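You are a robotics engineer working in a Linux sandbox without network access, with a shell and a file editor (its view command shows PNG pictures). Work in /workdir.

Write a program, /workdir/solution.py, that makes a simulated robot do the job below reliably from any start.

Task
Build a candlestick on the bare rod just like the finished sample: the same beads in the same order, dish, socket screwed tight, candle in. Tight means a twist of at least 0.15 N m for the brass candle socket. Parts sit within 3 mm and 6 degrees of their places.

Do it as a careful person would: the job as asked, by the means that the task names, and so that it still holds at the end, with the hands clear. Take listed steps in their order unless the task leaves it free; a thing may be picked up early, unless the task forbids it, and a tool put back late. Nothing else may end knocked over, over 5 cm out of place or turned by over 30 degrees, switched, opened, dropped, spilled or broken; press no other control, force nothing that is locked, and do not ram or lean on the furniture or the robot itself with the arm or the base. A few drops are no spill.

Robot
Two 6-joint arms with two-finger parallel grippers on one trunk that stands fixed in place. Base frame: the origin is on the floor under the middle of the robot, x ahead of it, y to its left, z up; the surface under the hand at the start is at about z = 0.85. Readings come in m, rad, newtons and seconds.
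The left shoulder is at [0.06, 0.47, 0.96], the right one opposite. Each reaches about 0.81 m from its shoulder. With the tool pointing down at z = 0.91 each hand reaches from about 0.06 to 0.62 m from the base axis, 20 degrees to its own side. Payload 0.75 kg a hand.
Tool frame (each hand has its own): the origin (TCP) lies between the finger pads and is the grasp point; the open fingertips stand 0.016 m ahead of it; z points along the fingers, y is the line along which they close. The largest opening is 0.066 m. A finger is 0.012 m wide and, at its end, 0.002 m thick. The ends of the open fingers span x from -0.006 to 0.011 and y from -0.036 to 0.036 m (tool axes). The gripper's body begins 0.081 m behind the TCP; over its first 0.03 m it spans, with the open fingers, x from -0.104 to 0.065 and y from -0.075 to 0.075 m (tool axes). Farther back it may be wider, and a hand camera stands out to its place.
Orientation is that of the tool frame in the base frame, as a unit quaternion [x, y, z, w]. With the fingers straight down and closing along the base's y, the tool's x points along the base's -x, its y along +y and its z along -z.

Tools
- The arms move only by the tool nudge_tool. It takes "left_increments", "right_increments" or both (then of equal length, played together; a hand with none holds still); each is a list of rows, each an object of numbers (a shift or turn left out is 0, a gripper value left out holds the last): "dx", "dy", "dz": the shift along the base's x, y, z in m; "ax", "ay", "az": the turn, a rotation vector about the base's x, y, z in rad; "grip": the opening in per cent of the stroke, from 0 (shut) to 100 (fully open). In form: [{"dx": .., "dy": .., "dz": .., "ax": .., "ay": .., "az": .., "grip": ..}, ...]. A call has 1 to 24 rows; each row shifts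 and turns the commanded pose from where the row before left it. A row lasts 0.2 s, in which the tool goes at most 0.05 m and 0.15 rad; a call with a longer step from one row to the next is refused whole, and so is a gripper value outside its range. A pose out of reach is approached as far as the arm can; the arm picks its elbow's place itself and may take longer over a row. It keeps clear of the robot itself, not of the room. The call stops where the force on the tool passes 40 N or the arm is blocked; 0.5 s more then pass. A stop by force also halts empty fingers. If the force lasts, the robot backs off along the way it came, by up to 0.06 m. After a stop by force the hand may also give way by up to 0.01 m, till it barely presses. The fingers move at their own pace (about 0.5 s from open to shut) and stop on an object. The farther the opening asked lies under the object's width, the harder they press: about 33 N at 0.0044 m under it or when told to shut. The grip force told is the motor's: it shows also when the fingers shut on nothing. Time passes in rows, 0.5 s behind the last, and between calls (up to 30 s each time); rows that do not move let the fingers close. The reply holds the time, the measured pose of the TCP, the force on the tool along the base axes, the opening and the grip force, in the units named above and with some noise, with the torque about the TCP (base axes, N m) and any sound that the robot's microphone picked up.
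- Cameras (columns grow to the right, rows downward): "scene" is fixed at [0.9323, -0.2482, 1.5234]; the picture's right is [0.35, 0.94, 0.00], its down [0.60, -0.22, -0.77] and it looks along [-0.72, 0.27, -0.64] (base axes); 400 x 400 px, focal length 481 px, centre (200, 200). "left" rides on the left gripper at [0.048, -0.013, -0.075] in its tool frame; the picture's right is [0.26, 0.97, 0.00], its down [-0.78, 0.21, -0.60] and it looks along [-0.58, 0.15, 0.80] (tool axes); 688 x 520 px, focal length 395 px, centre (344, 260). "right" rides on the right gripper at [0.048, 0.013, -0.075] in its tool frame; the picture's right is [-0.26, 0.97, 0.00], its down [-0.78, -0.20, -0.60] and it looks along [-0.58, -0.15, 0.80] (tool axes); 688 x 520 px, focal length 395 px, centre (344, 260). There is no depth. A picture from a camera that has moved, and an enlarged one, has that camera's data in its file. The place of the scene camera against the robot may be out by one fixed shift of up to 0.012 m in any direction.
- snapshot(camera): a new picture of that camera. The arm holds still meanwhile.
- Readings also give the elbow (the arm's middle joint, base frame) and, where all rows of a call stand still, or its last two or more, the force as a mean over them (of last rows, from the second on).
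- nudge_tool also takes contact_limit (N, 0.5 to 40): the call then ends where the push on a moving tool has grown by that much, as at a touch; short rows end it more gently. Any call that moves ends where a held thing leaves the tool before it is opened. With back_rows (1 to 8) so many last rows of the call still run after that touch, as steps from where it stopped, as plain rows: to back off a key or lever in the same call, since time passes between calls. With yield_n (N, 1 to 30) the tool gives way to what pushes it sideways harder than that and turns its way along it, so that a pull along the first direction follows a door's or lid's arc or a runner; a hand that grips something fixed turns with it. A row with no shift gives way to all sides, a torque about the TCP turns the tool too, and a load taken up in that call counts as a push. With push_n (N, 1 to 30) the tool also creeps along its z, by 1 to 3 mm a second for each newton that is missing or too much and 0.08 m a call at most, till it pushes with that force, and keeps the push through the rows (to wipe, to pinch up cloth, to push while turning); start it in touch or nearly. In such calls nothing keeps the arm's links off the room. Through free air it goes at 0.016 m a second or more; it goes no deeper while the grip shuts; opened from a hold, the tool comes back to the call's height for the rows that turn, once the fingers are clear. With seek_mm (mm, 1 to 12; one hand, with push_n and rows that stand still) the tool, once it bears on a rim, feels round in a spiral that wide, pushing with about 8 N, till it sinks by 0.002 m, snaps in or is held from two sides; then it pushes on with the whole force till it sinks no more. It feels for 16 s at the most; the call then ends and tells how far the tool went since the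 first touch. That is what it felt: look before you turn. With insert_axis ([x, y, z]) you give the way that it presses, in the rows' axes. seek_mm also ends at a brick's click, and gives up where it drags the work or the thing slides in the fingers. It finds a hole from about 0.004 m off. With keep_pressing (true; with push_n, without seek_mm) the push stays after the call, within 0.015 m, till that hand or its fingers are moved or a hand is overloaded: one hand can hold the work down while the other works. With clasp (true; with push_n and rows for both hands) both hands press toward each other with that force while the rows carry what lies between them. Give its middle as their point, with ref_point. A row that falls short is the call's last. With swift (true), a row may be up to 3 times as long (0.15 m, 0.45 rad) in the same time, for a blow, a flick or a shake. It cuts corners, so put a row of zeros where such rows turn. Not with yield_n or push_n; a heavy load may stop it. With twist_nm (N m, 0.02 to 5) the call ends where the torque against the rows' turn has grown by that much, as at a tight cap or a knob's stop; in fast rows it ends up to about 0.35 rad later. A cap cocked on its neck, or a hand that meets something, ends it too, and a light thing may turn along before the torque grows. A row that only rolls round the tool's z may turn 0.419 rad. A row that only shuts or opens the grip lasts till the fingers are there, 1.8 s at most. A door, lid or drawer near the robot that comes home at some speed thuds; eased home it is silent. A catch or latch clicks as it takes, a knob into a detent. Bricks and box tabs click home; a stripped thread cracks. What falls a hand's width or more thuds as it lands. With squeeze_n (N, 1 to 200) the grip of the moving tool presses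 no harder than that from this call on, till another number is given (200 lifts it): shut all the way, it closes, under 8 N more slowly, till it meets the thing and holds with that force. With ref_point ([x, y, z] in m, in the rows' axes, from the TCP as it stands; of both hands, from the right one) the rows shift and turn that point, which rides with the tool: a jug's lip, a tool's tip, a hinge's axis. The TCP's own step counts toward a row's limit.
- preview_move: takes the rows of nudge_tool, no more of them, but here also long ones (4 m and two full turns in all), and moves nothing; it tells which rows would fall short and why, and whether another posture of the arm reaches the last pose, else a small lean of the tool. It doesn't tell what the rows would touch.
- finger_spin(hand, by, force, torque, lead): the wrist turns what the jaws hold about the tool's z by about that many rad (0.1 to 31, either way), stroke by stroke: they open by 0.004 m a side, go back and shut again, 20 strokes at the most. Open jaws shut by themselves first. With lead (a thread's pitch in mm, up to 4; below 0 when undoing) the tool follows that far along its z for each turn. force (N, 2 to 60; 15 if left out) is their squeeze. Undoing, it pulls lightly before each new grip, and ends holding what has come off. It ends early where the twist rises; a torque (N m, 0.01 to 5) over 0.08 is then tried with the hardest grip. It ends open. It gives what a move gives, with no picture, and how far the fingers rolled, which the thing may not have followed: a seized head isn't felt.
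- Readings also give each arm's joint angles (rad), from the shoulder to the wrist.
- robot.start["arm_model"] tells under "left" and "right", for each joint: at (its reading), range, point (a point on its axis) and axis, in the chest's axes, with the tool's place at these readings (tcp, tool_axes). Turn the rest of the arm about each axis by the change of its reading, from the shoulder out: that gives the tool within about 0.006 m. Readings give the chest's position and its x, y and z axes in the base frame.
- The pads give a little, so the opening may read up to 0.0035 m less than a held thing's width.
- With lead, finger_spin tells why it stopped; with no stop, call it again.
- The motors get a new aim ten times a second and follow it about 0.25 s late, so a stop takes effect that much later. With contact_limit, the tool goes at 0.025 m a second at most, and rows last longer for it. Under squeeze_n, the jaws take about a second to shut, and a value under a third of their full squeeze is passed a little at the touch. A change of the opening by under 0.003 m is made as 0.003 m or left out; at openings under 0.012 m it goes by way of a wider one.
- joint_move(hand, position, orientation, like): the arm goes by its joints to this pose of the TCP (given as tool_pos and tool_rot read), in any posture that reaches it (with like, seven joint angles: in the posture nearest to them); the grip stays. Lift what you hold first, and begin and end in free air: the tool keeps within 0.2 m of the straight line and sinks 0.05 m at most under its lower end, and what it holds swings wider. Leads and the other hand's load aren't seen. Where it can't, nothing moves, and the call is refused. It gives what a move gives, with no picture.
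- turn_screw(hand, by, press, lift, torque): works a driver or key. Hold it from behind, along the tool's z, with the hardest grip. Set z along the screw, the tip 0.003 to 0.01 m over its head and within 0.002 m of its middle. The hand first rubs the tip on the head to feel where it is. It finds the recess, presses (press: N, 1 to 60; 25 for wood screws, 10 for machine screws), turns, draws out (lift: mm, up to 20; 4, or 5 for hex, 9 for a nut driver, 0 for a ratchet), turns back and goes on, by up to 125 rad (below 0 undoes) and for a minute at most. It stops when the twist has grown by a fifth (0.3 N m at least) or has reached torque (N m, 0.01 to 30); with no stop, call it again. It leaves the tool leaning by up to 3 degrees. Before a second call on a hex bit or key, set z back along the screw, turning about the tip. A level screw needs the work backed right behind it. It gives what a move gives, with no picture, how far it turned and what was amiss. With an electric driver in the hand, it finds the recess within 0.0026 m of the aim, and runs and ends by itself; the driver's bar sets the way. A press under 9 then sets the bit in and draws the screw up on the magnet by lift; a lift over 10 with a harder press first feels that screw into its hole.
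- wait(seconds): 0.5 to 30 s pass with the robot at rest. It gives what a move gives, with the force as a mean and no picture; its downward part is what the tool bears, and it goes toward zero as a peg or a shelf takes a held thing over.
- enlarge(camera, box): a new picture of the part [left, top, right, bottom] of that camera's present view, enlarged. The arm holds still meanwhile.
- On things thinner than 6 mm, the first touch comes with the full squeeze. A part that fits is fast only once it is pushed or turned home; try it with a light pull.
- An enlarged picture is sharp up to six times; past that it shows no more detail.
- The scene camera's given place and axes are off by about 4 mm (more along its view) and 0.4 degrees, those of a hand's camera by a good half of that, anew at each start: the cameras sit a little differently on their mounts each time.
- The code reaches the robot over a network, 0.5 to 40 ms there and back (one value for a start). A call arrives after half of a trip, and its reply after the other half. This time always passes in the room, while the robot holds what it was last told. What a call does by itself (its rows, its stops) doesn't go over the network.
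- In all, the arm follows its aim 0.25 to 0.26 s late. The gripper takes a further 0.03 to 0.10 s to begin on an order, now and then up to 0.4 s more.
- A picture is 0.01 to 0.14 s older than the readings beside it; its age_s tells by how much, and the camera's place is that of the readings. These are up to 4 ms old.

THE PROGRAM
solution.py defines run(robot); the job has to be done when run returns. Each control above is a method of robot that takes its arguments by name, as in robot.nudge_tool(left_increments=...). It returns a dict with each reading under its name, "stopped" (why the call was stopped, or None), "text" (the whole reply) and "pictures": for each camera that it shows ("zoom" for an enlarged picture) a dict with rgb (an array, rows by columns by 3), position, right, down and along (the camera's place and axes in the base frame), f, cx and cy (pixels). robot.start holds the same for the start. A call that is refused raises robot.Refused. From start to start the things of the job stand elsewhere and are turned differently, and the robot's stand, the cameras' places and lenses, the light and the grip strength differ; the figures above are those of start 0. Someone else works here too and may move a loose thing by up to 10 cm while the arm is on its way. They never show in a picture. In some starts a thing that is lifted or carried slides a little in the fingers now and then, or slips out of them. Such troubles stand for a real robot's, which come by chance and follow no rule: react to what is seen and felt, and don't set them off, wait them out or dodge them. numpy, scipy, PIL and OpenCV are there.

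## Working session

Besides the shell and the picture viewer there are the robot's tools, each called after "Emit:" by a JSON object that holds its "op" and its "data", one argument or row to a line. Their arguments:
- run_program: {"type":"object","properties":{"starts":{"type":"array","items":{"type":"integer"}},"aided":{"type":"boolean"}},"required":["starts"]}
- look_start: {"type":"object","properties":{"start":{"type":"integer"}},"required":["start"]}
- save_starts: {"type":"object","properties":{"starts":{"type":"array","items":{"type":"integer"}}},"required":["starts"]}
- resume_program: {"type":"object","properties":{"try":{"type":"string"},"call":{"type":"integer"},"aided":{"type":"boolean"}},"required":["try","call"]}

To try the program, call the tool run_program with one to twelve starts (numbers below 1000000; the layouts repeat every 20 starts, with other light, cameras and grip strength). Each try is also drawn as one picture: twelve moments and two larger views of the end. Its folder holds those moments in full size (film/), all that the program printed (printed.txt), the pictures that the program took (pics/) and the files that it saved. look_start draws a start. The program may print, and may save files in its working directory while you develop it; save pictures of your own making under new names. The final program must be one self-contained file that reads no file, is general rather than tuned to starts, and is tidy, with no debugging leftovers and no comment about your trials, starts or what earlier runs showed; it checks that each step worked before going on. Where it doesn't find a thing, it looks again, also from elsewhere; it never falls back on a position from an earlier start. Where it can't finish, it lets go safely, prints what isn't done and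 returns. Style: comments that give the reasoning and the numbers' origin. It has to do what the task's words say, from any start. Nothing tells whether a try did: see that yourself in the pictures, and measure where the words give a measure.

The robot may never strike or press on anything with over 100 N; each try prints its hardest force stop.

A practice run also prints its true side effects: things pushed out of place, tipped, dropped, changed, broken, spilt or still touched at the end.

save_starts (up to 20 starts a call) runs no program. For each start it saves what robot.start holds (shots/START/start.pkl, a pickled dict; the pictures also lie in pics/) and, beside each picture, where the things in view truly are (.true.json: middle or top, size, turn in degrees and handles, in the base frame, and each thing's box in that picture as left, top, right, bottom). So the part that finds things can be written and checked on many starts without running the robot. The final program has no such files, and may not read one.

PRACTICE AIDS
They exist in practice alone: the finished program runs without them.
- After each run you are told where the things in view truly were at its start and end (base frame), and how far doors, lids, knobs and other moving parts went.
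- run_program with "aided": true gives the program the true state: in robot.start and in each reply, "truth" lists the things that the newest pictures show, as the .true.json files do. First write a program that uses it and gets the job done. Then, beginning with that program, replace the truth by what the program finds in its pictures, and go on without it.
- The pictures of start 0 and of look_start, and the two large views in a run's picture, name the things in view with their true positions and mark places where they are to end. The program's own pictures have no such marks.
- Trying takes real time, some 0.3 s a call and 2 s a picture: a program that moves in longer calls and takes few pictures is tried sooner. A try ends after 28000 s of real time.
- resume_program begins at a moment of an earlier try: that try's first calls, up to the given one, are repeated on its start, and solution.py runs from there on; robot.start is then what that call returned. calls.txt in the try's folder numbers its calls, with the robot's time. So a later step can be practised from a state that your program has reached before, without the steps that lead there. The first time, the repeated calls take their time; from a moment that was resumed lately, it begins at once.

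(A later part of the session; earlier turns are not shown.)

```bash
cd /workdir; cat src/p3_arm.py src/p4_plan.py
```

```text
# ----------------------------------------------------------------------------------------
# The arms: geometry, the errors of their readings, and moving against joint friction.
# ----------------------------------------------------------------------------------------

TIP = 0.016                     # the fingertips stand this far ahead of the TCP
OPEN = 0.066
ROW = ("dx", "dy", "dz", "ax", "ay", "az")
JOINTS = [0, 1, 3, 4, 5, 6]     # of the seven readings, the third is a dummy
CAMERA_PLACE = {"left": np.array([0.0477, -0.0125, -0.0749]), "right": np.array([0.0477, 0.0125, -0.0749])}
# Half the width of each joint's dead band (rad), measured by moving it to and fro.
DEAD_BAND = np.array([2.5, 18, 8, 3, 4, 3]) * 0.001
# How far each joint rests below its command (rad per N m of the arm's own weight), and how
# stiffly it presses (N m per rad); both from commands set against readings.
SAG = np.array([0, 3.3, 1.3, 8, 5, 0]) * 0.001
STIFFNESS = np.array([70, 165, 240, 18, 58, 12])


def about(axis, a):
    """Rotation matrices about y (1) or z (2), for an array of angles."""
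    i, j = (axis + 1) % 3, (axis + 2) % 3
    R = np.zeros(np.shape(a) + (3, 3))
    R[..., axis, axis] = 1
    R[..., i, i] = R[..., j, j] = np.cos(a)
    R[..., j, i] = np.sin(a)
    R[..., i, j] = -np.sin(a)
    return R


def tool_axes(yaw, tilt):
    """Fingers down and closing level, then tipped by `tilt` toward the heading `yaw`."""
    return about(2, yaw) @ about(1, np.pi - np.asarray(tilt))


def wrap(a):
    return (a + np.pi) % (2 * np.pi) - np.pi


def picture_axes(picture):
    return Rotation.from_matrix(np.c_[picture["right"], picture["down"], picture["along"]]).as_matrix()


def finger_bodies(width):
    """Each finger as two convex bodies (tool frame): from its tip to its knee, and on to its root."""
    bodies = []
    for side in (-1, 1):
        tip = [(x, y, TIP) for x in (-0.001, 0.0093) for y in (0, 0.002)]
        knee = [(x, y, -0.040) for x in (-0.022, 0.027) for y in (0.002, 0.025)]
        root = [(x, y, z) for x, z in ((-0.027, -0.055), (0.036, -0.046), (0.036, -0.060), (-0.02, -0.081), (0.02, -0.081))
                for y in (0.002, 0.028)]
        for body in (tip + knee, knee + root):
            bodies.append((np.array(body) + [0, width / 2, 0]) * [1, side, 1])
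    return bodies


class Arm:
    """One arm. Its joint angles q are: heading, upper arm's lean, elbow, roll, pitch, roll.

    "Read" poses are those that the motors tell; p and R are the true ones, in the frame in
    which the table is level at TABLE.
    """

    # How large the errors tend to be: joint offsets (6, rad), give under weight (4, rad per
    # N m), the camera's turn (3, rad), the shoulder's shift (3, m), the camera's shift (3, m).
    SPREAD = 0.001 * np.array([20, 8, 12, 40, 20, 40, 0.3, 1.5, 2, 5, 4, 4, 2, 3, 3, 2, 2, 2, 2])

    def __init__(self, robot, name):
        self.robot, self.name = robot, name
        start, model = robot.start, robot.start["arm_model"][name]
        chest = np.array(start["chest position"])
        points = np.array(model["point"])[JOINTS] + chest
        tcp = np.array(model["tcp"]) + chest
        self.shoulder = points[1]
        self.links = np.linalg.norm([points[2] - points[1], points[4] - points[2], tcp - points[4]], axis=1)
        q = self.joints_for(tcp, np.array(model["tool_axes"]).T)[0]
        self.signs = np.sign(np.sum(self.jacobian(q)[3:].T * np.array(model["axis"])[JOINTS], axis=1))
        self.zero = q - self.signs * np.array(model["at"])[JOINTS]
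        self.limits = np.sort(self.zero[:, None] + self.signs[:, None] * np.array(model["range"])[JOINTS])

        picture = start["pictures"][name]
        R = Rotation.from_quat(start[name + "_tool_rot"]).as_matrix()
        self.white = white_of(picture["rgb"])
        self.camera_axes = R.T @ picture_axes(picture)
        # The TCP's reading and the camera's place differ by a fixed bias of a millimetre or so.
        self.bias = start[name + "_tool_pos"] - (picture["position"] - R @ CAMERA_PLACE[name])
        self.errors, self.calibrated = np.zeros(len(self.SPREAD)), False
        self.lead = np.zeros(6)         # where each joint's command lies in its dead band
        self.readings = 1
        self.load = None                # the Thing in the fingers, in the tool's frame
        self.push = 0.0                 # the force with which it is to press down
        self.note(start)
        # The commanded pose can't be read. It follows the rows exactly, and where it began
        # is averaged from the places at which the joints come to rest.
        self.command, self.rests = self.pose_for(self.q + self.strain(self.q)), 1
        self.open_view = self.view_of(picture)

    # --- geometry

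    def chain(self, q):
        """Elbow, wrist, TCP, and the frames after the forearm, its roll, and at the tool."""
        q = np.asarray(q)
        heading = about(2, q[..., 0])
        elbow = self.shoulder + self.links[0] * (heading @ about(1, q[..., 1]))[..., 2]
        forearm = heading @ about(1, q[..., 1] + q[..., 2])
        wrist = elbow + self.links[1] * forearm[..., 2]
        rolled = forearm @ about(2, q[..., 3])
        R = rolled @ about(1, q[..., 4]) @ about(2, q[..., 5])
        return elbow, wrist, wrist + self.links[2] * R[..., 2], forearm, rolled, R

    def pose_for(self, q):
        chain = self.chain(q)
        return chain[2], chain[5]

    def jacobian(self, q):
        elbow, wrist, p, forearm, rolled, R = self.chain(q)
        axes = np.array([UP, forearm[:, 1], forearm[:, 1], forearm[:, 2], rolled[:, 1], R[:, 2]])
        return np.vstack([np.cross(axes, p - [self.shoulder, self.shoulder, elbow, wrist, wrist, wrist]).T, axes.T])

    def joints_for(self, p, R):
        """Joint angles (elbow up) for a pose, and the length by which the arm could still stretch."""
        a, b, c = self.links
        d = p - c * R[..., 2] - self.shoulder
        far = np.linalg.norm(d, axis=-1)
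        heading = np.arctan2(d[..., 1], d[..., 0])
        bend = np.arccos(np.clip((far ** 2 - a * a - b * b) / (2 * a * b), -1, 1))
        lean = np.arccos(d[..., 2] / far) - np.arctan2(b * np.sin(bend), a + b * np.cos(bend))
        W = np.swapaxes(about(2, heading) @ about(1, lean + bend), -1, -2) @ R
        return np.stack([heading, lean, bend, np.arctan2(W[..., 1, 2], W[..., 0, 2]),
                         np.arccos(np.clip(W[..., 2, 2], -1, 1)),
                         np.arctan2(W[..., 2, 1], -W[..., 2, 0])], axis=-1), a + b - far

    def weight(self, q):
        """The torque of the arm's own weight about each joint."""
        elbow, wrist, _, forearm, rolled, R = self.chain(q)
        # The links as point masses (kg), as usual for an arm of this size.
        upper = (0.8, 0.3 * self.shoulder + 0.7 * elbow)
        lower = (0.7, (elbow + wrist) / 2)
        hand = (0.9, wrist + 0.08 * R[..., 2] - 0.015 * R[..., 0])
        torques = [sum(np.sum(np.cross(at - pivot, -9.81 * mass * UP) * axis, -1) for mass, at in masses)
                   for pivot, axis, masses in ((self.shoulder, forearm[..., 1], (upper, lower, hand)),
                                               (elbow, forearm[..., 1], (lower, hand)),
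                                               (wrist, forearm[..., 2], (hand,)),
                                               (wrist, rolled[..., 1], (hand,)))]
        return np.stack([0 * torques[0], *torques, 0 * torques[0]], -1)

    def joint_errors(self, q, errors):
        """True minus read joint angles: a fixed offset, and a give in step with the weight's torque."""
        return errors[:6] + self.weight(q) * np.r_[0, errors[6:10], 0]

    def strain(self, q):
        """How far the commands have to lie off these joint angles to bear the arm and to push."""
        return -SAG * self.weight(q) - self.push * self.jacobian(q)[2] / STIFFNESS

    def true_pose(self, p, R, errors=None):
        """Where the tool truly is when it is read at p, R."""
        errors = self.errors if errors is None else errors
        q = self.joints_for(p, R)[0]
        (p0, R0), (p1, R1) = self.pose_for(q), self.pose_for(q + self.joint_errors(q, errors))
        return p + p1 - p0 + errors[13:16], R1 @ np.swapaxes(R0, -1, -2) @ R

    def read_joints(self, p, R):
        """The joint readings at which the tool is truly at p, R."""
        true = self.joints_for(p - self.errors[13:16], R)[0]
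        return true - self.joint_errors(true - self.joint_errors(true, self.errors), self.errors)

    def camera_pose(self, p, R, errors=None):
        """The camera's true place and axes when the tool is read at p, R."""
        errors = self.errors if errors is None else errors
        p, R = self.true_pose(p, R, errors)
        return p + R @ (CAMERA_PLACE[self.name] + errors[16:]), R @ turn(errors[10:13]) @ self.camera_axes

    # --- readings and pictures

    def note(self, reply):
        n = self.name
        self.q = self.zero + self.signs * np.array(reply[n + "_joint angles"])[JOINTS]
        self.width = reply[n + "_gripper_width"]
        self.force = np.array(reply.get(n + "_mean force", reply[n + "_ft_force"]))  #DEV
        self.twist = reply[n + "_wrist_torque"][2]      # what resists a clockwise turn
        # The joints tell the tool's orientation with less noise than its own reading has,
        # once their zeros have been averaged from many readings.
        p = reply[n + "_tool_pos"] - self.bias
        self.readings += 1
        drift = wrap(self.joints_for(p, Rotation.from_quat(reply[n + "_tool_rot"]).as_matrix())[0] - self.q)
        self.zero += drift / min(self.readings, 30)
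        self.set_read(p, self.pose_for(self.q + drift / min(self.readings, 30))[1])
        return reply

    def set_read(self, p, R):
        self.read = p, R
        self.p, self.R = self.true_pose(p, R)

    def pose(self):
        """The tool's present place, yaw and tilt."""
        yaw = self.facing(self.p, np.arctan2(-self.R[0, 1], self.R[1, 1]))
        return np.r_[self.p, yaw, np.arctan2(self.R[:2, 2] @ [np.cos(yaw), np.sin(yaw)], -self.R[2, 2])]

    def heading(self, places):
        """The direction in which these places lie from the shoulder."""
        return np.arctan2(places[..., 1] - self.shoulder[1], places[..., 0] - self.shoulder[0])

    def facing(self, place, yaw):
        """The same yaw, counted so that the wrist is turned by under half a turn."""
        return self.heading(place) + wrap(yaw - self.heading(place))

    def grip_tilt(self):
        """The tilt at which the load is upright."""
        return np.arctan2(-self.load.axis[0], -self.load.axis[2])

    def view_of(self, picture):
        R = picture_axes(picture) @ self.camera_axes.T
        self.set_read(picture["position"] - R @ CAMERA_PLACE[self.name], R)
        view = View(picture, self, self.read)
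        for body in finger_bodies(self.width):
            view.block(self.p + body @ self.R.T, view.f * 0.009)
        view.keep()
        return view

    def look(self):
        """A picture, once the arm has come to rest: pictures are a little older than readings."""
        self.rest()
        return self.view_of(self.robot.snapshot(camera=self.name)["pictures"][self.name])

    def would_see(self, poses, points):
        """From each pose, which points the camera would see past the open fingers, and how far off."""
        R = tool_axes(poses[:, 3], poses[:, 4])
        local = (points - poses[:, None, :3]) @ R - CAMERA_PLACE[self.name]
        local = local @ self.camera_axes
        pixels = self.open_view.centre + self.open_view.f * local[..., :2] / np.maximum(local[..., 2:], 0.001)
        # 25 px from the fingers and the picture's edge leave room for a part and for errors.
        free = cv2.erode(self.open_view.kept, np.ones((51, 51)), borderValue=0)
        return pick(free, np.clip(pixels, -9, 9000)) > 0.5, np.linalg.norm(local, axis=2)

    def bodies(self):
        """The arm as convex bodies, for what it hides from the other cameras."""
        boxes = [grid((-0.036, 0.036), (-0.075, 0.075), (-0.081, -0.12)),
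                 grid((-0.104, 0.065), (-0.03, 0.03), (-0.07, -0.15))]
        elbow, wrist = self.chain(self.q)[:2]
        cube = grid(*[(-0.035, 0.035)] * 3)
        links = [np.vstack([a + cube, b + cube]) for a, b in ((elbow, wrist), (wrist, (wrist + self.p) / 2))]
        return [self.p + body @ self.R.T for body in finger_bodies(self.width) + boxes] + links

    # --- moving

    def send(self, rows, **options):
        try:
            reply = self.note(self.robot.nudge_tool(**{self.name + "_increments": rows}, **options))
        except self.robot.Refused as refusal:
            raise Setback(str(refusal))
        if reply["stopped"]:            # the robot then takes the measured pose as its command
            self.command, self.rests, self.push, self.lead = self.read, 2, 0.0, np.zeros(6)
            raise Setback(reply["stopped"])
        for row in rows:
            step = np.array([row.get(key, 0) for key in ROW])
            self.command = self.command[0] + step[:3], turn(step[3:]) @ self.command[1]

    def steer(self, changes):
        """Takes the joints' commands through these changes from where they are, a row or more each."""
        p, R = self.pose_for(self.joints_for(*self.command)[0] + np.vstack([np.zeros(6), changes]))
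        rows = []
        for shift, twist in zip(np.diff(p, axis=0), rotvec(R[1:] @ np.swapaxes(R[:-1], 1, 2))):
            n = int(max(np.linalg.norm(shift) / 0.048, np.linalg.norm(twist) / 0.145)) + 1
            rows += [dict(zip(ROW, (np.r_[shift, twist] / n).tolist()))] * n
        for i in range(0, len(rows), 24):
            self.send(rows[i:i + 24])

    def press(self, force):
        """Changes the force with which the tool presses on what it rests on.

        The shoulder does the pushing, once its command has crossed its dead band.
        """
        before, self.push = self.strain(self.q) + self.lead, force
        self.lead[1] = DEAD_BAND[1]
        self.steer(np.arange(1, 5)[:, None] / 4 * (self.strain(self.q) + self.lead - before))

    def rest(self, seconds=0.5):
        self.note(self.robot.wait(seconds=seconds))

    def grip(self, width, **options):
        self.send([{"grip": float(np.clip(100 * width / OPEN, 0, 100))}], **options)

    def follow(self, changes, least):
        """Takes the joints through these changes from their present angles, one row each.

        A joint stays put till its command has crossed its dead band, so the command leads
        by that much, wherever the joint is to go farther than `least`.
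        """
        start = self.q.copy()
        lead, turning_point, commands = self.lead.copy(), np.zeros(6), [self.lead.copy()]
        for change, ahead in zip(changes, np.vstack([changes[1:], changes[-1:]])):
            way = np.sign(ahead - turning_point) * (np.abs(ahead - turning_point) > least)
            lead = np.where(way != 0, way * DEAD_BAND, lead)
            turning_point = np.where(way != 0, ahead, turning_point)
            commands.append(change + lead)
        strains = [self.strain(start + change) - self.strain(start) for change in changes]
        self.steer(np.array(commands[1:]) - commands[0] + strains)
        if self.push:                   # the joints then go as the thing in the fingers lets them
            self.lead = lead
            return
        # A joint that slid has its command at the band's edge; one that didn't is short of it.
        moved = self.q - start
        slid = (np.abs(changes).max(axis=0) > 0.03) | (moved * lead > 0.002 * DEAD_BAND)
        short = np.clip(commands[-1] - moved, -0.9 * DEAD_BAND, 0.9 * DEAD_BAND)
        self.lead = np.where(slid, np.sign(lead) * DEAD_BAND, short)
        if slid[1] and slid[2] and np.abs(changes[-1, :5]).max() > 0.1:
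            self.rests += 1
            (p, R), (p1, R1) = self.command, self.pose_for(self.joints_for(*self.read)[0] + self.lead + self.strain(self.q))
            self.command = p + (p1 - p) / min(self.rests, 15), turn(rotvec(R1 @ R.T) / min(self.rests, 15)) @ R

    def through(self, p, R):
        """Takes the tool through these true poses; a joint isn't troubled for under 0.0015 rad."""
        q = np.unwrap(np.vstack([self.joints_for(*self.read)[0], self.read_joints(p, R)]), axis=0)
        changes = q[1:] - q[0]
        self.follow(changes * (np.abs(changes).max(axis=0) > 0.0015), 0.0015)

    def straight(self, p, R=None, step=0.02):
        """Moves the tool on a straight line, in rows of about `step`."""
        twist = np.zeros(3) if R is None else rotvec(R @ self.R.T)
        n = int(max(np.linalg.norm(p - self.p) / step, np.linalg.norm(twist) / (5 * step))) + 1
        s = np.arange(1, n + 1)[:, None] / n
        self.through(self.p + s * (p - self.p), turn(s * twist) @ self.R)

    def adjust(self, shift, twist, upright, shoulder=True):
        """A small move, by those joints that make it most surely.

        Taking up a dead band jolts the tool by about a fifth of the band, and a joint's travel
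        is good to a sixth, so it can be better to leave a joint alone. `upright` weighs an
        error in height against one to the side; 0.02 rad weigh as much as 1 mm.
        """
        weights = np.array([1, 1, upright, 0.05, 0.05, 0.02])
        J, wanted = self.jacobian(self.q) * weights[:, None], np.r_[shift, twist] * weights
        options_by_cost = []
        for free in itertools.product((0, 1), {0, shoulder}, *[(0, 1)] * 4):
            K = J * free
            change = np.linalg.solve(K.T @ K + np.diag(np.sum(J ** 2, axis=0)) / 400, K.T @ wanted)
            doubt = free * (np.abs(np.sign(change) * DEAD_BAND - self.lead) / 10 + np.abs(change) / 6 + 0.0003)
            options_by_cost.append((np.sum((J @ change - wanted) ** 2) + np.sum((J * doubt) ** 2), change))
        change = min(options_by_cost, key=lambda option: option[0])[1]
        self.glide(change, np.linalg.norm(shift))

    def glide(self, change, length):
        """Changes the joint angles evenly, at 15 mm a second."""
        n = int(length / 0.003) + 2
        self.follow(np.arange(1, n + 1)[:, None] / n * change, 0.0002)

    def sink(self, distance):
        """Lowers the tool by the shoulder alone. At the rod's height that is nearly straight down."""
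        self.glide(-distance / self.jacobian(self.q)[2, 1] * np.eye(6)[1], abs(distance))

    def line_up(self, p, R, near=0.0008, tries=6):
        """Brings the tool to where the shoulder alone will take it down through p."""
        for attempt in range(tries + 1):
            arc = self.jacobian(self.q)[:3, 1]
            shift = p - self.p - (p - self.p)[2] * arc / arc[2]
            if flat(shift) < near or attempt == tries:
                return flat(shift)
            self.adjust(shift, rotvec(R @ self.R.T), upright=0.25, shoulder=False)

    def settle(self, p, R, near=0.001, height=0.002, level=0.015, tries=5):
        """Corrects what a move has left over, till the tool is this near its aim."""
        for _ in range(tries):
            shift, twist = p - self.p, rotvec(R @ self.R.T)
            if flat(shift) < near and abs(shift[2]) < height and flat(twist) < level:
                break
            self.adjust(shift, twist, upright=near / height)


def box_around(picture, t, R, points):
    """The box of a camera's view, in its own proportions, that holds these points."""
    size = np.array(picture["rgb"].shape[1::-1], float)
    local = (np.reshape(points, (-1, 3)) - t) @ R
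    u = [picture["cx"], picture["cy"]] + picture["f"] * local[:, :2] / np.maximum(local[:, 2:], 0.01)
    half = size / 2 * np.clip((np.ptp(u, axis=0) / size).max(), 1 / 6, 1)      # sharp up to six times
    middle = np.clip((u.min(0) + u.max(0)) / 2, half, size - half)
    return np.r_[middle - half, middle + half].round(1).tolist()


# ----------------------------------------------------------------------------------------
# Keeping clear: the room is a list of upright cylinders (x, y, radius, top), the hand a
# cloud of points, the arm's links a row of balls. A pose is (x, y, z, yaw, tilt).
# ----------------------------------------------------------------------------------------

def hand_points(width):
    """Points over the gripper's surface, some 12 mm apart (tool frame)."""
    points = [grid(np.linspace(-0.036, 0.036, 6), np.linspace(-0.075, 0.075, 11), (-0.081, -0.11)),     # rail
              grid((-0.104, -0.084, -0.064), (-0.025, 0, 0.025), (-0.081, -0.11, -0.14)),               # block
              grid((0.042, 0.065), (-0.025, 0, 0.025), (-0.068, -0.095))]                               # camera
    for body in finger_bodies(width)[::2]:
        for s in (0, 0.15, 0.3, 0.5, 0.75, 1, 1.25):
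            corners = body[:4] + s * (body[4:] - body[:4])
            points += [corners, (corners[:2] + corners[2:]) / 2]
    for body in finger_bodies(width)[1::2]:
        points.append(body[4:])
    return np.vstack(points)


def cloud_of(arm, width=None):
    """The hand's points with those of its load."""
    points = hand_points(arm.width if width is None else width)
    return points if arm.load is None else np.vstack([points, arm.load.points()])


def gap_to(points, cylinders):
    """Distance from each set of points (n x m x 3) to the nearest cylinder."""
    if not len(cylinders):
        return np.full(len(points), 1.0)
    x, y, radius, top = np.array(cylinders, np.float32).T
    points = points.astype(np.float32)[..., None]
    beside = np.hypot(points[..., 0, :] - x, points[..., 1, :] - y) - radius
    above = points[..., 2, :] - top
    gap = np.hypot(np.maximum(beside, 0), np.maximum(above, 0)) + np.minimum(np.maximum(beside, above), 0)
    return gap.min(axis=(1, 2))


def reach_margin(arm, poses):
    """How much reach each pose leaves (m; below 0 there is none), a joint's last 0.1 rad as 0.01 m."""
    poses = np.atleast_2d(poses)
    q, stretch = arm.joints_for(poses[:, :3], tool_axes(poses[:, 3], poses[:, 4]))
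    room = np.minimum(q - arm.limits[:, 0], arm.limits[:, 1] - q)[:, [0, 1, 3, 4, 5]].min(axis=1)
    # The wrist must not come near straight, where its two rolls whirl round.
    return np.min([stretch, 0.1 * room + 0.002, 0.1 * (q[:, 4] - 0.3)], axis=0)


def clearance(arm, poses, cloud, cylinders):
    """The least distance from hand, load and arm to the things on the table, for each pose."""
    poses = np.atleast_2d(poses)
    R = tool_axes(poses[:, 3], poses[:, 4])
    elbow, wrist, tcp = arm.chain(arm.joints_for(poses[:, :3], R)[0])[:3]
    s = np.linspace(0, 1, 7)[:, None]
    balls = np.concatenate([elbow[:, None] + s * (wrist - elbow)[:, None],
                            wrist[:, None] + s[1:3] * 1.2 * (tcp - wrist)[:, None]], axis=1)
    return np.minimum(gap_to(poses[:, None, :3] + cloud @ np.swapaxes(R, 1, 2), cylinders),
                      gap_to(balls, cylinders) - 0.045)


def between(corners, step):
    """Poses along the legs between corners, the first left out; a radian counts as 0.25 m."""
    poses = []
    for a, b in zip(corners[:-1], corners[1:]):
        n = int(max(np.linalg.norm((b - a)[:3]), 0.25 * np.linalg.norm((b - a)[3:])) / step) + 1
        poses.append(a + np.arange(1, n + 1)[:, None] / n * (b - a))
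    return np.vstack(poses)


def find_way(arm, start, goal, cloud, cylinders, floor):
    """The corners of a way that rises to `floor`, crosses and comes down, clear of all things; or None."""
    ends = np.array([start, goal])
    end_gaps = clearance(arm, ends, cloud, cylinders)
    end_reach = reach_margin(arm, ends).min()
    random = np.random.default_rng(0)

    def room_on(corners):
        poses = between(corners, 0.012)
        if reach_margin(arm, poses).min() < min(0.008, end_reach - 0.002):
            return 0
        # An end may lie near a thing; from there the room only has to grow with the distance.
        away = np.linalg.norm(poses[:, None, :3] - ends[:, :3], axis=2)
        funnel = (end_gaps - 0.002 + 0.2 * np.maximum(away - 0.012, 0)).min(axis=1)
        gaps = clearance(arm, poses, cloud, cylinders)
        return gaps[gaps < funnel].min(initial=1)

    def roomiest(ways):
        """The shortest with 25 mm of room, which covers what the arm trails and sags; 8 mm at least."""
        best, most = None, 0.008
        for way in sorted(ways, key=lambda way: np.linalg.norm(np.diff(way, axis=0) * [1, 1, 1, 0.1, 0.1], axis=1).sum() + 0.02 * len(way)):
            room = room_on(way)
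            if room > most:
                best, most = way, room + 0.001
            if room > 0.025:
                break
        return best

    def raised(pose, z, back=0.0):
        return np.r_[pose[:2] + back * unit((arm.shoulder - pose[:3])[:2]), max(z, pose[2]), pose[3:]]

    def way_up(end):
        if end[2] >= floor:
            return [end]
        ways = [[end, raised(end, floor, back)] for back in (0, 0.04, 0.08)]
        for _ in range(150):
            aside = end + random.normal(size=5) * [0.04, 0.04, 0, 0.2, 0.1] + random.uniform(0, 0.06) * np.eye(5)[2]
            ways.append([end, aside, raised(aside, floor, random.choice([0, 0.05]))])
        return roomiest(ways)

    if np.linalg.norm(goal[:3] - start[:3]) < 0.08 and room_on(ends) > 0.025:
        return [start, goal]
    up, down = way_up(start), way_up(goal)
    if up is None or down is None:
        return None
    a, b = up[-1], down[-1]
    ways = [[a, b]] + [[a, raised(a, z, back), raised(b, z, back), b] for z in floor + np.arange(4) * 0.04 for back in (0, 0.06)]
    for _ in range(200):
        via = raised((a + b) / 2 + random.normal(size=5) * [0.09, 0.12, 0.06, 0.4, 0.15], floor)
        ways += [[a, via, b], [a, raised(a, via[2], 0.04), via, raised(b, via[2], 0.04), b]]
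    over = roomiest(ways)
    return over and up[:-1] + over + down[-2::-1]


def travel(arm, way):
    """Goes along a way at 0.12 m/s, slower into each corner so that the lagging arm doesn't cut it."""
    poses = []
    for a, b in zip(way[:-1], way[1:]):
        leg = between([a, b], 0.024)
        last = leg[-2] if len(leg) > 1 else a
        if np.abs(b - a).max() > 1e-6:
            poses += [leg[:-1], last + np.array([[0.55], [0.87], [1]]) * (b - last)]
    if poses:
        poses = np.vstack(poses)
        arm.through(poses[:, :3], tool_axes(poses[:, 3], poses[:, 4]))
```

```bash
cd /workdir; cat src/p5_room.py
```

```text
# ----------------------------------------------------------------------------------------
# The room: what stands where, and the calibration of arms and cameras against it.
# ----------------------------------------------------------------------------------------

FOOT_TOP = TABLE + SHAPES["foot"].height
ROD_TOP = TABLE + 0.1778
ROD_RADIUS = 0.003
STACK_TOP = TABLE + 0.164       # the beads fill the rod up to here; the rest is for dish and socket
SAMPLE_TOP = TABLE + 0.262
# The socket drops 4 mm on to the rod before its thread takes; six turns of 1 mm seat it.
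SOCKET_LOOSE, SOCKET_HOME = ROD_TOP - 0.004, ROD_TOP - 0.010
CANDLE_DEPTH = 0.018            # the sample's candle stands this deep in its socket
LOOSE = BEADS + ("candle", "socket", "dish")


class Overview:
    """The fixed camera."""

    # Its errors as described: the shift against the robot (m), and the turn (rad).
    SPREAD = np.array([0.008] * 3 + [0.006] * 3)

    def __init__(self, robot):
        self.robot, self.picture = robot, robot.start["pictures"]["scene"]
        self.white = white_of(self.picture["rgb"])
        self.read = np.array(self.picture["position"]), picture_axes(self.picture)
        self.errors, self.calibrated = np.zeros(6), False

    def camera_pose(self, t, R, errors=None):
        errors = self.errors if errors is None else errors
        return t + errors[:3], turn(errors[3:]) @ R

    def look(self):
        return View(self.robot.snapshot(camera="scene")["pictures"]["scene"], self, self.read)

    def look_at(self, points):
        box = box_around(self.picture, *self.camera_pose(*self.read), points)
        return View(self.robot.enlarge(camera="scene", box=box)["pictures"]["zoom"], self, self.read)


class Thing:
    """Something that rests on the table, as last seen."""

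    def __init__(self, kind, centre, axis=UP):
        self.kind, self.shape, self.centre, self.axis = kind, SHAPES[kind], np.array(centre), axis
        # Before it is measured: it rests on the table, but the candle may stand in its block.
        self.guess = np.r_[centre[:2], self.shape.rest(axis)]
        self.doubt = [0.1, 0.1, 0.005 if kind == "candle" else 0.0001]

    def upright(self):
        return self.axis is UP

    def points(self):
        return circles(self.shape.profile, self.centre, self.axis, 16).reshape(-1, 3)

    def cylinder(self):
        points = self.points()
        radius = np.linalg.norm(points[:, :2] - self.centre[:2], axis=1).max()
        return (*self.centre[:2], radius, points[:, 2].max())


def column(x, y, radius, top, bottom=TABLE):
    """The corners of an upright cylinder."""
    return circles([(radius, bottom), (radius, top)], np.array([x, y, 0]), UP, 16).reshape(-1, 3)


def in_work_area(centres):
    """Where a hand could get at a thing."""
    x, y = centres[..., 0], centres[..., 1]
    return (x > 0.15) & (x < 0.72) & (np.abs(y) < 0.62)


def near(centre, radius):
    return lambda centres: np.linalg.norm(centres[..., :2] - centre[:2], axis=-1) < radius


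def toppled_axes(shape):
    """Ways in which a part may lie after a fall, 30 degrees apart. Flat parts drop on a face."""
    leans = (np.pi / 2, 1.1, 0.65) if shape is BALL else (np.pi / 2,) if shape.height > shape.radius else ()
    return [np.r_[np.sin(lean) * np.cos(a), np.sin(lean) * np.sin(a), np.cos(lean)]
            for lean in leans for a in np.arange(12) * np.pi / 6]


def search(view, kind, allowed, count=3, axis=UP):
    """Fits of a part at the likeliest places, each with a merit from 0 to 1, the best first.

    With a calibrated camera the part has to rest on the table, which tests its size.
    """
    fits, shape = [], SHAPES[kind]
    lean = 0.004 if axis is UP else 0.25 if shape is BALL else (0.01, 0.01, 0.25)
    raised = kind == "candle" and axis is UP        # it may stand in its block
    for centre, _ in candidates(view, kind, allowed, count, axis):
        if view.camera.calibrated:
            fit = fit_part(view, kind, centre, axis, (0.02, 0.02, 0.005 if raised else 0.0015), lean, 0.003 if axis is UP else 0.006)
        else:
            fit = fit_part(view, kind, centre, axis, 0.02, 0.04, 0.006)
        inside, outside, _ = np.ravel(match(view, kind, fit.centre[None], fit.axis))
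        fit.merit = fit.support * min(1, fit.seen / 0.5) * np.clip(1.5 * inside - 0.6 * outside * (kind not in GREY), 0, 1)
        if shape is BALL:               # its outline hardly tells which way up it is
            fit.merit *= 0.75 + 0.25 * fit.hole
        # Its direction is known far better than its distance, which the table's height gives.
        if not (view.camera.calibrated and raised):
            fit.centre = view.t + (fit.centre - view.t) * (centre[2] - view.t[2]) / (fit.centre[2] - view.t[2])
        if axis is UP:
            fit.axis = UP
        fits.append(fit)
    return sorted(fits, key=lambda fit: -fit.merit)


def along_axis(view, image, places, heights, sideways):
    """An image's values over places on the table, this far to the side of their axes (places x heights)."""
    places = np.atleast_2d(places) * [1, 1, 0]
    side = np.cross(UP, unit((view.t - places) * [1, 1, 0]))
    return pick(image, view.project((places + sideways * side)[:, None] + np.asarray(heights)[:, None] * UP))


def rod_likeness(view, places, heights, beside):
    """How much each place looks like having a thin brass rod over it."""
    left, middle, right = (np.mean([along_axis(view, view.like("rod"), places, heights, d + e) for e in (-0.001, 0, 0.001)], axis=0)
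                           for d in (-beside, 0, beside))
    return np.clip(middle - np.maximum(left, right), 0, 1).mean(axis=1)


def fit_rod(view, xy, bottom):
    """Fits the rod's bare part, from a height up; the fit's centre is the tip."""
    length = (ROD_TOP - bottom) / MM
    shape = Shape([(3, 0), (3, length - 1.2), (1.9, length)])
    tip = np.r_[xy[:2], ROD_TOP]
    shifts = np.arange(-0.008, 0.008, 0.0003)
    places = tip + shifts[:, None] * unit(np.cross(UP, tip - view.t))
    likeness = rod_likeness(view, places, np.linspace(bottom, ROD_TOP, 20), 0.0045)
    tip = places[np.argmax(np.convolve(likeness, np.ones(7), "same") * np.exp(-(shifts / 0.012) ** 2) - np.abs(shifts))]

    def edges_at(centre, axis, reach):
        points, normals, sorts = model_edges(view, shape, centre - shape.height / 2 * axis, axis, inner=False)
        real = (centre - points) @ axis < shape.height - 0.0005     # its lower end is no edge
        return points[real], normals[real], sorts[real]

    return fit_edges(view, "rod", edges_at, tip, UP, [0.0015] * 3 + [0.006] * 3, 0.0022 * view.f / view.depth(tip))


def likely_feet(view, level, allowed):
    """Places where a grey disc lies under beads that reach up to `level`, and a bare rod above."""
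    places = grid(np.arange(0.15, 0.72, 0.004), np.arange(-0.62, 0.62, 0.004), [(TABLE + FOOT_TOP) / 2])
    places = places[allowed(places)]
    heights = np.linspace(FOOT_TOP + 0.005, ROD_TOP - 0.02, 14)
    beaded, bare = heights[heights < level], heights[heights > level + 0.01]
    coloured = np.max([view.like(kind) for kind in BEADS if kind != "black"], axis=0)
    scores = np.zeros(len(places))
    for i in np.array_split(np.arange(len(places)), 4):
        if len(beaded):
            scores[i] += np.mean([along_axis(view, coloured, places[i], beaded, d) for d in (-0.012, 0, 0.012)], axis=0).sum(axis=1)
        if len(bare):
            scores[i] += rod_likeness(view, places[i], bare, 0.009) * len(bare)
    best = np.argsort(-scores)[:1500]
    inside, _, contrast = match(view, "foot", places[best], blur=3)
    return peaks(places[best], scores[best] / len(heights) * inside * contrast, 0.03, 0.03, 3)


def read_beads(view, foot):
    """The beads on a candlestick from the bottom up, or None where they don't add up.

    Each colour is sought along the axis as the camera sees it. There is one loose bead of
    each colour, so the colours that show most clearly are taken till the rod is full.
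    """
    slope = (view.t[2] - TABLE - 0.1) / flat(view.t - foot)
    # Seen from above, a bead's front covers the axis lower down than the bead sits.
    heights = np.arange(FOOT_TOP - 0.012 * slope, STACK_TOP - 0.028 * slope, 0.0005)
    found = []
    for kind in BEADS:
        like = np.mean([along_axis(view, view.like(kind), foot, heights, d)[0] for d in (-0.008, -0.004, 0.004, 0.008)], axis=0)
        like = np.convolve(like, np.ones(13) / 13, "same")          # over 6 mm, half the thinnest bead
        found.append((like.max(), heights[like > 0.9 * like.max()].mean() if like.max() else 0, kind))
    order, level = [], FOOT_TOP
    for clearness, height, kind in sorted(found, reverse=True):
        if clearness > 0.2 and level < STACK_TOP - 0.004:
            order.append((height, kind))
            level += SHAPES[kind].height
    return [kind for _, kind in sorted(order)] if abs(level - STACK_TOP) < 0.004 else None


class Sighting:
    """The direction in which a camera saw a thing's middle."""

    def __init__(self, view, thing, fit):
        self.camera, self.read, self.thing = view.camera, view.read, thing
        local = (fit.centre - view.t) @ view.R
        self.bearing = local[:2] / local[2]
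        # An outline gives its middle to a third of a pixel, and its model is good to 0.15 mm.
        self.doubt = np.hypot(0.3 / view.f, 0.00015 / local[2]) / (fit.support * fit.seen)


def calibrate(cameras, sightings):
    """Finds the errors of arms and cameras, and the things' places, that suit all sightings.

    Gauss-Newton steps, in which sightings that miss count ever less: they are mistakes, or
    the thing has been moved.
    """
    things = list(dict.fromkeys(s.thing for s in sightings))
    first = np.cumsum([0] + [len(camera.errors) for camera in cameras])
    spread = np.concatenate([camera.SPREAD for camera in cameras] + [thing.doubt for thing in things])
    for width in (100, 25, 8, 3, 2, 2):
        known = np.concatenate([camera.errors for camera in cameras] + [thing.centre - thing.guess for thing in things])
        normal, pull = np.diag(spread ** -2.0), -known / spread ** 2
        for camera, column in zip(cameras, first):
            own = [s for s in sightings if s.camera is camera]
            if not own:
                continue
            read = [np.array(part) for part in zip(*(s.read for s in own))]
            centres, bearings, doubts = (np.array(part) for part in zip(*((s.thing.centre, s.bearing, [s.doubt]) for s in own)))

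            def misses(change, shift):
                t, R = camera.camera_pose(*read, camera.errors + change)
                local = np.einsum("ni,nij->nj", centres + shift - t, R)
                return (local[:, :2] / local[:, 2:] - bearings) / doubts

            miss, slopes = misses(0, 0), np.zeros((len(own), 2, len(spread)))
            for i, change in enumerate(np.eye(len(camera.errors)) * 1e-5):
                slopes[:, :, column + i] = (misses(change, 0) - miss) / 1e-5
            places = first[-1] + 3 * np.array([things.index(s.thing) for s in own])
            for i, shift in enumerate(np.eye(3) * 1e-5):
                slopes[np.arange(len(own)), :, places + i] = (misses(0, shift) - miss) / 1e-5
            weighted = slopes / (1 + np.sum(miss ** 2, axis=1) / width ** 2)[:, None, None]
            normal += weighted.reshape(-1, len(spread)).T @ slopes.reshape(-1, len(spread))
            pull -= weighted.reshape(-1, len(spread)).T @ miss.ravel()
            if width == 2: log_misses(camera, own, miss)  #DEV
        step = np.linalg.solve(normal, pull)
        for camera, change in zip(cameras, np.split(step, first[1:])):
            camera.errors = camera.errors + change
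        for thing, shift in zip(things, step[first[-1]:].reshape(-1, 3)):
            thing.centre = thing.centre + shift


class Room:
    """What is known of the table, kept up to date from every picture."""

    def __init__(self, robot):
        self.arms = [Arm(robot, name) for name in HANDS]
        self.scene = Overview(robot)
        self.things = {}        # the loose parts on the table and the block, by kind
        self.cups = []
        self.foot = self.sample = None
        self.built = []         # the kinds on the rod, from the bottom up
        self.socket_level = SOCKET_LOOSE    # the height of the socket's bottom on the rod
        self.ground = None      # the outline of the places at which things were found
        self.sightings = []

    # --- what stands in the way

    def level(self):
        """The height on which the next bead comes to rest."""
        return FOOT_TOP + sum(SHAPES[kind].height for kind in self.built if kind in BEADS)

    def seat(self, kind):
        """Where the middle of the next part comes to rest."""
        bottom = {"socket": self.socket_level, "candle": self.top()[2] - CANDLE_DEPTH}.get(kind, self.level())
        return np.r_[self.foot.centre[:2], bottom + SHAPES[kind].height / 2]

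    def top(self):
        """Where the next part goes on: the rod's tip, or the socket's mouth."""
        return np.r_[self.foot.centre[:2], self.socket_level + SHAPES["socket"].height if "socket" in self.built else ROD_TOP]

    def fit_top(self, view, guess):
        if "socket" in self.built:
            half = SHAPES["socket"].height / 2 * UP
            fit = fit_part(view, "socket", guess - half, UP, (0.004, 0.004, 0.002), 0.006, 0.005)
            fit.centre = fit.centre + half
            return fit
        return fit_rod(view, guess, max(ROD_TOP - 0.04, self.level() + 0.005))

    def candlestick(self):
        """The work so far, as cylinders."""
        if self.foot is None:
            return []
        x, y = self.foot.centre[:2]
        parts = [self.foot.cylinder(), (x, y, ROD_RADIUS, ROD_TOP), (x, y, 0.025, self.level())]
        tops = {"dish": self.level() + 0.009, "socket": ROD_TOP + 0.032, "candle": SAMPLE_TOP}
        return parts + [(x, y, SHAPES[kind].radius, top) for kind, top in tops.items() if kind in self.built]

    def the_sample(self):
        if self.sample is None:
            return []
        x, y = self.sample.centre[:2]
        return [self.sample.cylinder(), (x, y, 0.028, ROD_TOP), (x, y, 0.014, SAMPLE_TOP)]

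    def obstacles(self, without=None):
        others = [thing.cylinder() for thing in [*self.things.values(), *self.cups] if thing is not without]
        return others + self.the_sample() + ([] if without is self.foot else self.candlestick())

    def hide_arms(self, view):
        for arm in self.arms:
            for body in arm.bodies():
                view.block(body, view.f * (0.0015 if arm.calibrated else 0.006))
        view.keep()
        return view

    def hide_known(self, view, kind, centre=None):
        """Leaves free only what can be this kind: what other things show is theirs.

        Where the part's place is known, things behind it can't hide it.
        """
        view.clear()
        bodies = [thing.points() for thing in [*self.things.values(), *self.cups] if thing.kind != kind]
        bodies += [column(*cylinder) for cylinder in self.the_sample() + self.candlestick()]
        for body in bodies:
            if centre is None or flat(body.mean(axis=0) - view.t) < flat(centre - view.t):
                view.block(body)
        return view

    # --- finding things

    def overview(self):
        return self.hide_arms(self.scene.look())

    def close_up(self, view, centre, radius, height):
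        """The fixed camera's view enlarged about a place; a hand's view is near enough as it is."""
        if view.camera is not self.scene:
            view.clear()
            return view
        return self.hide_arms(self.scene.look_at(column(*centre[:2], radius + 0.022, centre[2] + 0.55 * height, centre[2] - 0.55 * height)))

    def find_foot(self, view, level, other=None, area=in_work_area):
        """The foot whose beads reach up to `level`, leaving out the other foot, or None."""
        def allowed(places):
            return area(places) & (True if other is None else ~near(other.centre, 0.09)(places))

        view.clear()
        for centre, _ in likely_feet(view, level, allowed):
            close = self.close_up(view, centre, 0.057, SHAPES["foot"].height)
            close.block(column(*centre[:2], 0.02 if level > FOOT_TOP else ROD_RADIUS, ROD_TOP, FOOT_TOP))
            fits = search(close, "foot", near(centre, 0.035), 2)
            if fits: log("  find foot", fits[0].centre * 1e3, "merit %.2f" % fits[0].merit)  #DEV
            if fits and fits[0].merit > 0.3:
                return Thing("foot", fits[0].centre)
        return None

    def find_part(self, view, kind, fallen=False):
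        """Tries the likeliest places of a view in close-ups; tells whether the part is found."""
        self.things.pop(kind, None)
        shape, best, least = SHAPES[kind], None, 0.35 if view.camera is self.scene else 0.5
        axes = toppled_axes(shape) if fallen else []
        self.hide_known(view, kind)
        places = [place for axis in [UP] + axes[:6] for place in candidates(view, kind, in_work_area, 3, axis)]
        for centre, _ in places and peaks(*map(np.array, zip(*places)), 1.5 * shape.radius, 0, 3):
            close = self.hide_known(self.close_up(view, centre, 0.05 if axes else 1.1 * shape.radius, shape.height), kind, centre)
            for axis in [UP] + axes:
                for fit in search(close, kind, near(centre, 0.05 if axes else 0.02), 1, axis):
                    log("  find", kind, fit.centre * 1e3, fit.axis * 100, "merit %.2f" % fit.merit)  #DEV
                    merit = fit.merit if axis is UP else 1.5 * fit.merit - 0.55     # with so many guesses, some suit by chance
                    if merit > least:
                        best, least = (close, fit), merit
                if axis is UP and least > 0.85:
                    break
            if least > 0.8:
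                break
        if best:
            self.record(kind, *best)
        return bool(best)

    def find_cups(self, view):
        self.cups = []
        self.hide_known(view, "cup")
        for _ in range(6):
            for centre, score in candidates(view, "cup", lambda centres: centres[:, 0] > 0.3, 1):
                if score > 0.3:
                    self.cups.append(Thing("cup", centre))
                    view.block(self.cups[-1].points(), 2)

    def record(self, kind, view, fit):
        """Notes a sighting. A thing has been moved if it lies 3 mm and half a degree off that line of sight."""
        thing = self.things.get(kind)
        if thing and view.camera.calibrated:
            way = thing.centre - view.t
            if np.linalg.norm(np.cross(way, unit(fit.centre - view.t))) > 0.003 + 0.009 * np.linalg.norm(way):
                thing = None
        if thing is None:
            thing = self.things[kind] = Thing(kind, fit.centre, fit.axis)
        if not thing.upright():
            thing.centre, thing.axis = fit.centre, fit.axis
        elif fit.support > 0.6 and fit.seen > 0.55:
            self.sightings.append(Sighting(view, thing, fit))

    def survey(self):
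        """Finds whatever isn't yet measured well, the things with the plainest colours first."""
        view, measured = self.overview(), {sighting.thing for sighting in self.sightings}
        self.find_cups(view)
        for kind in LOOSE:
            if self.things.get(kind) not in measured:
                self.find_part(view, kind)
        for centre, score in candidates(self.hide_known(view, "block"), "block", in_work_area, 1):
            self.things["block"] = Thing("block", centre)
        self.ground = cv2.convexHull(np.float32([thing.centre[:2] for thing in [*self.things.values(), self.foot, self.sample]]))

    def follow_foot(self, view, foot, level, other):
        """A candlestick's foot: the same, unless the view shows that it has been moved."""
        view.clear()
        view.block(column(*foot.centre[:2], 0.025, ROD_TOP, FOOT_TOP))
        fit = fit_part(view, "foot", foot.centre, UP, (0.004, 0.004, 0.001), 0.002, 0.006)
        if fit.support < 0.85 or flat(fit.centre - foot.centre) > 0.002: log("  stands seen %.2f sup %.2f" % (fit.seen, fit.support), (fit.centre - foot.centre) * 1e3)  #DEV
        if fit.seen < 0.3 or (fit.support > 0.75 and flat(fit.centre - foot.centre) < 0.003):
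            return foot
        found = self.find_foot(view, level, other, near(foot.centre, 0.13))      # it goes 0.1 m at most
        return found if found and flat(found.centre - foot.centre) > 0.003 else foot

    def check(self):
        """Finds anew what has left its place; returns how far the farthest thing has gone."""
        view, before = self.overview(), (self.sample, self.foot)
        self.sample = self.follow_foot(view, self.sample, STACK_TOP, self.foot)
        self.foot = self.follow_foot(view, self.foot, self.level(), self.sample)
        moves = [flat(now.centre - then.centre) for now, then in zip((self.sample, self.foot), before)]
        for kind, thing in list(self.things.items()):
            if kind in LOOSE:
                self.hide_known(view, kind, thing.centre)
                fit = fit_part(view, kind, thing.centre, thing.axis, 0.001, 0.002, 0.005)
                inside = match(view, kind, thing.centre[None], thing.axis)[0][0]
                if inside < 0.35 and fit.seen > 0.3: log("  check", kind, "seen %.2f sup %.2f inside %.2f" % (fit.seen, fit.support, inside), (fit.centre - thing.centre) * 1e3)  #DEV
                if fit.seen > 0.6 and inside < 0.35:
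                    found = self.find_part(view, kind, fallen=not thing.upright())
                    moves.append(flat(self.things[kind].centre - thing.centre) if found else np.inf)
        return max(moves)

    def shows_seated(self, view, kind):
        """Whether a view shows this part in its place on the candlestick."""
        shape, seat = SHAPES[kind], self.seat(kind)
        view = self.close_up(view, seat, shape.radius, shape.height)
        fit = fit_part(view, kind, seat, UP, 0.003, 0.02, 0.004)
        inside, miss = match(view, kind, fit.centre[None], fit.axis)[0][0], fit.centre - seat
        log("   seated sup %.2f seen %.2f inside %.2f" % (fit.support, fit.seen, inside), miss * 1e3, "lean %.3f" % angle(fit.axis, UP))  #DEV
        return fit.seen > 0.5 and fit.support > 0.5 and inside > 0.35 and abs(miss[2]) < 0.003 and flat(miss) < 0.006

    # --- looking with the hands

    def observe(self, view, kinds):
        """Looks for known things in a hand's view, and improves the calibration by them.

        An arm that isn't calibrated yet may see them 60 mm off their places.
        """
        fits, rough = {}, not view.camera.calibrated
        for kind in kinds:
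            thing = self.things.get(kind)
            if thing and view.shows(thing.centre, -60 * rough):
                if not rough:
                    self.hide_known(view, kind, thing.centre)
                for fit in search(view, kind, near(thing.centre, 0.06 if rough else 0.015), 1, thing.axis):
                    if fit.merit > 0.55:
                        self.record(kind, view, fit)
                        fits[kind] = fit
        calibrate([*self.arms, self.scene], self.sightings)
        for arm in self.arms:
            arm.set_read(*arm.read)
        return fits
```

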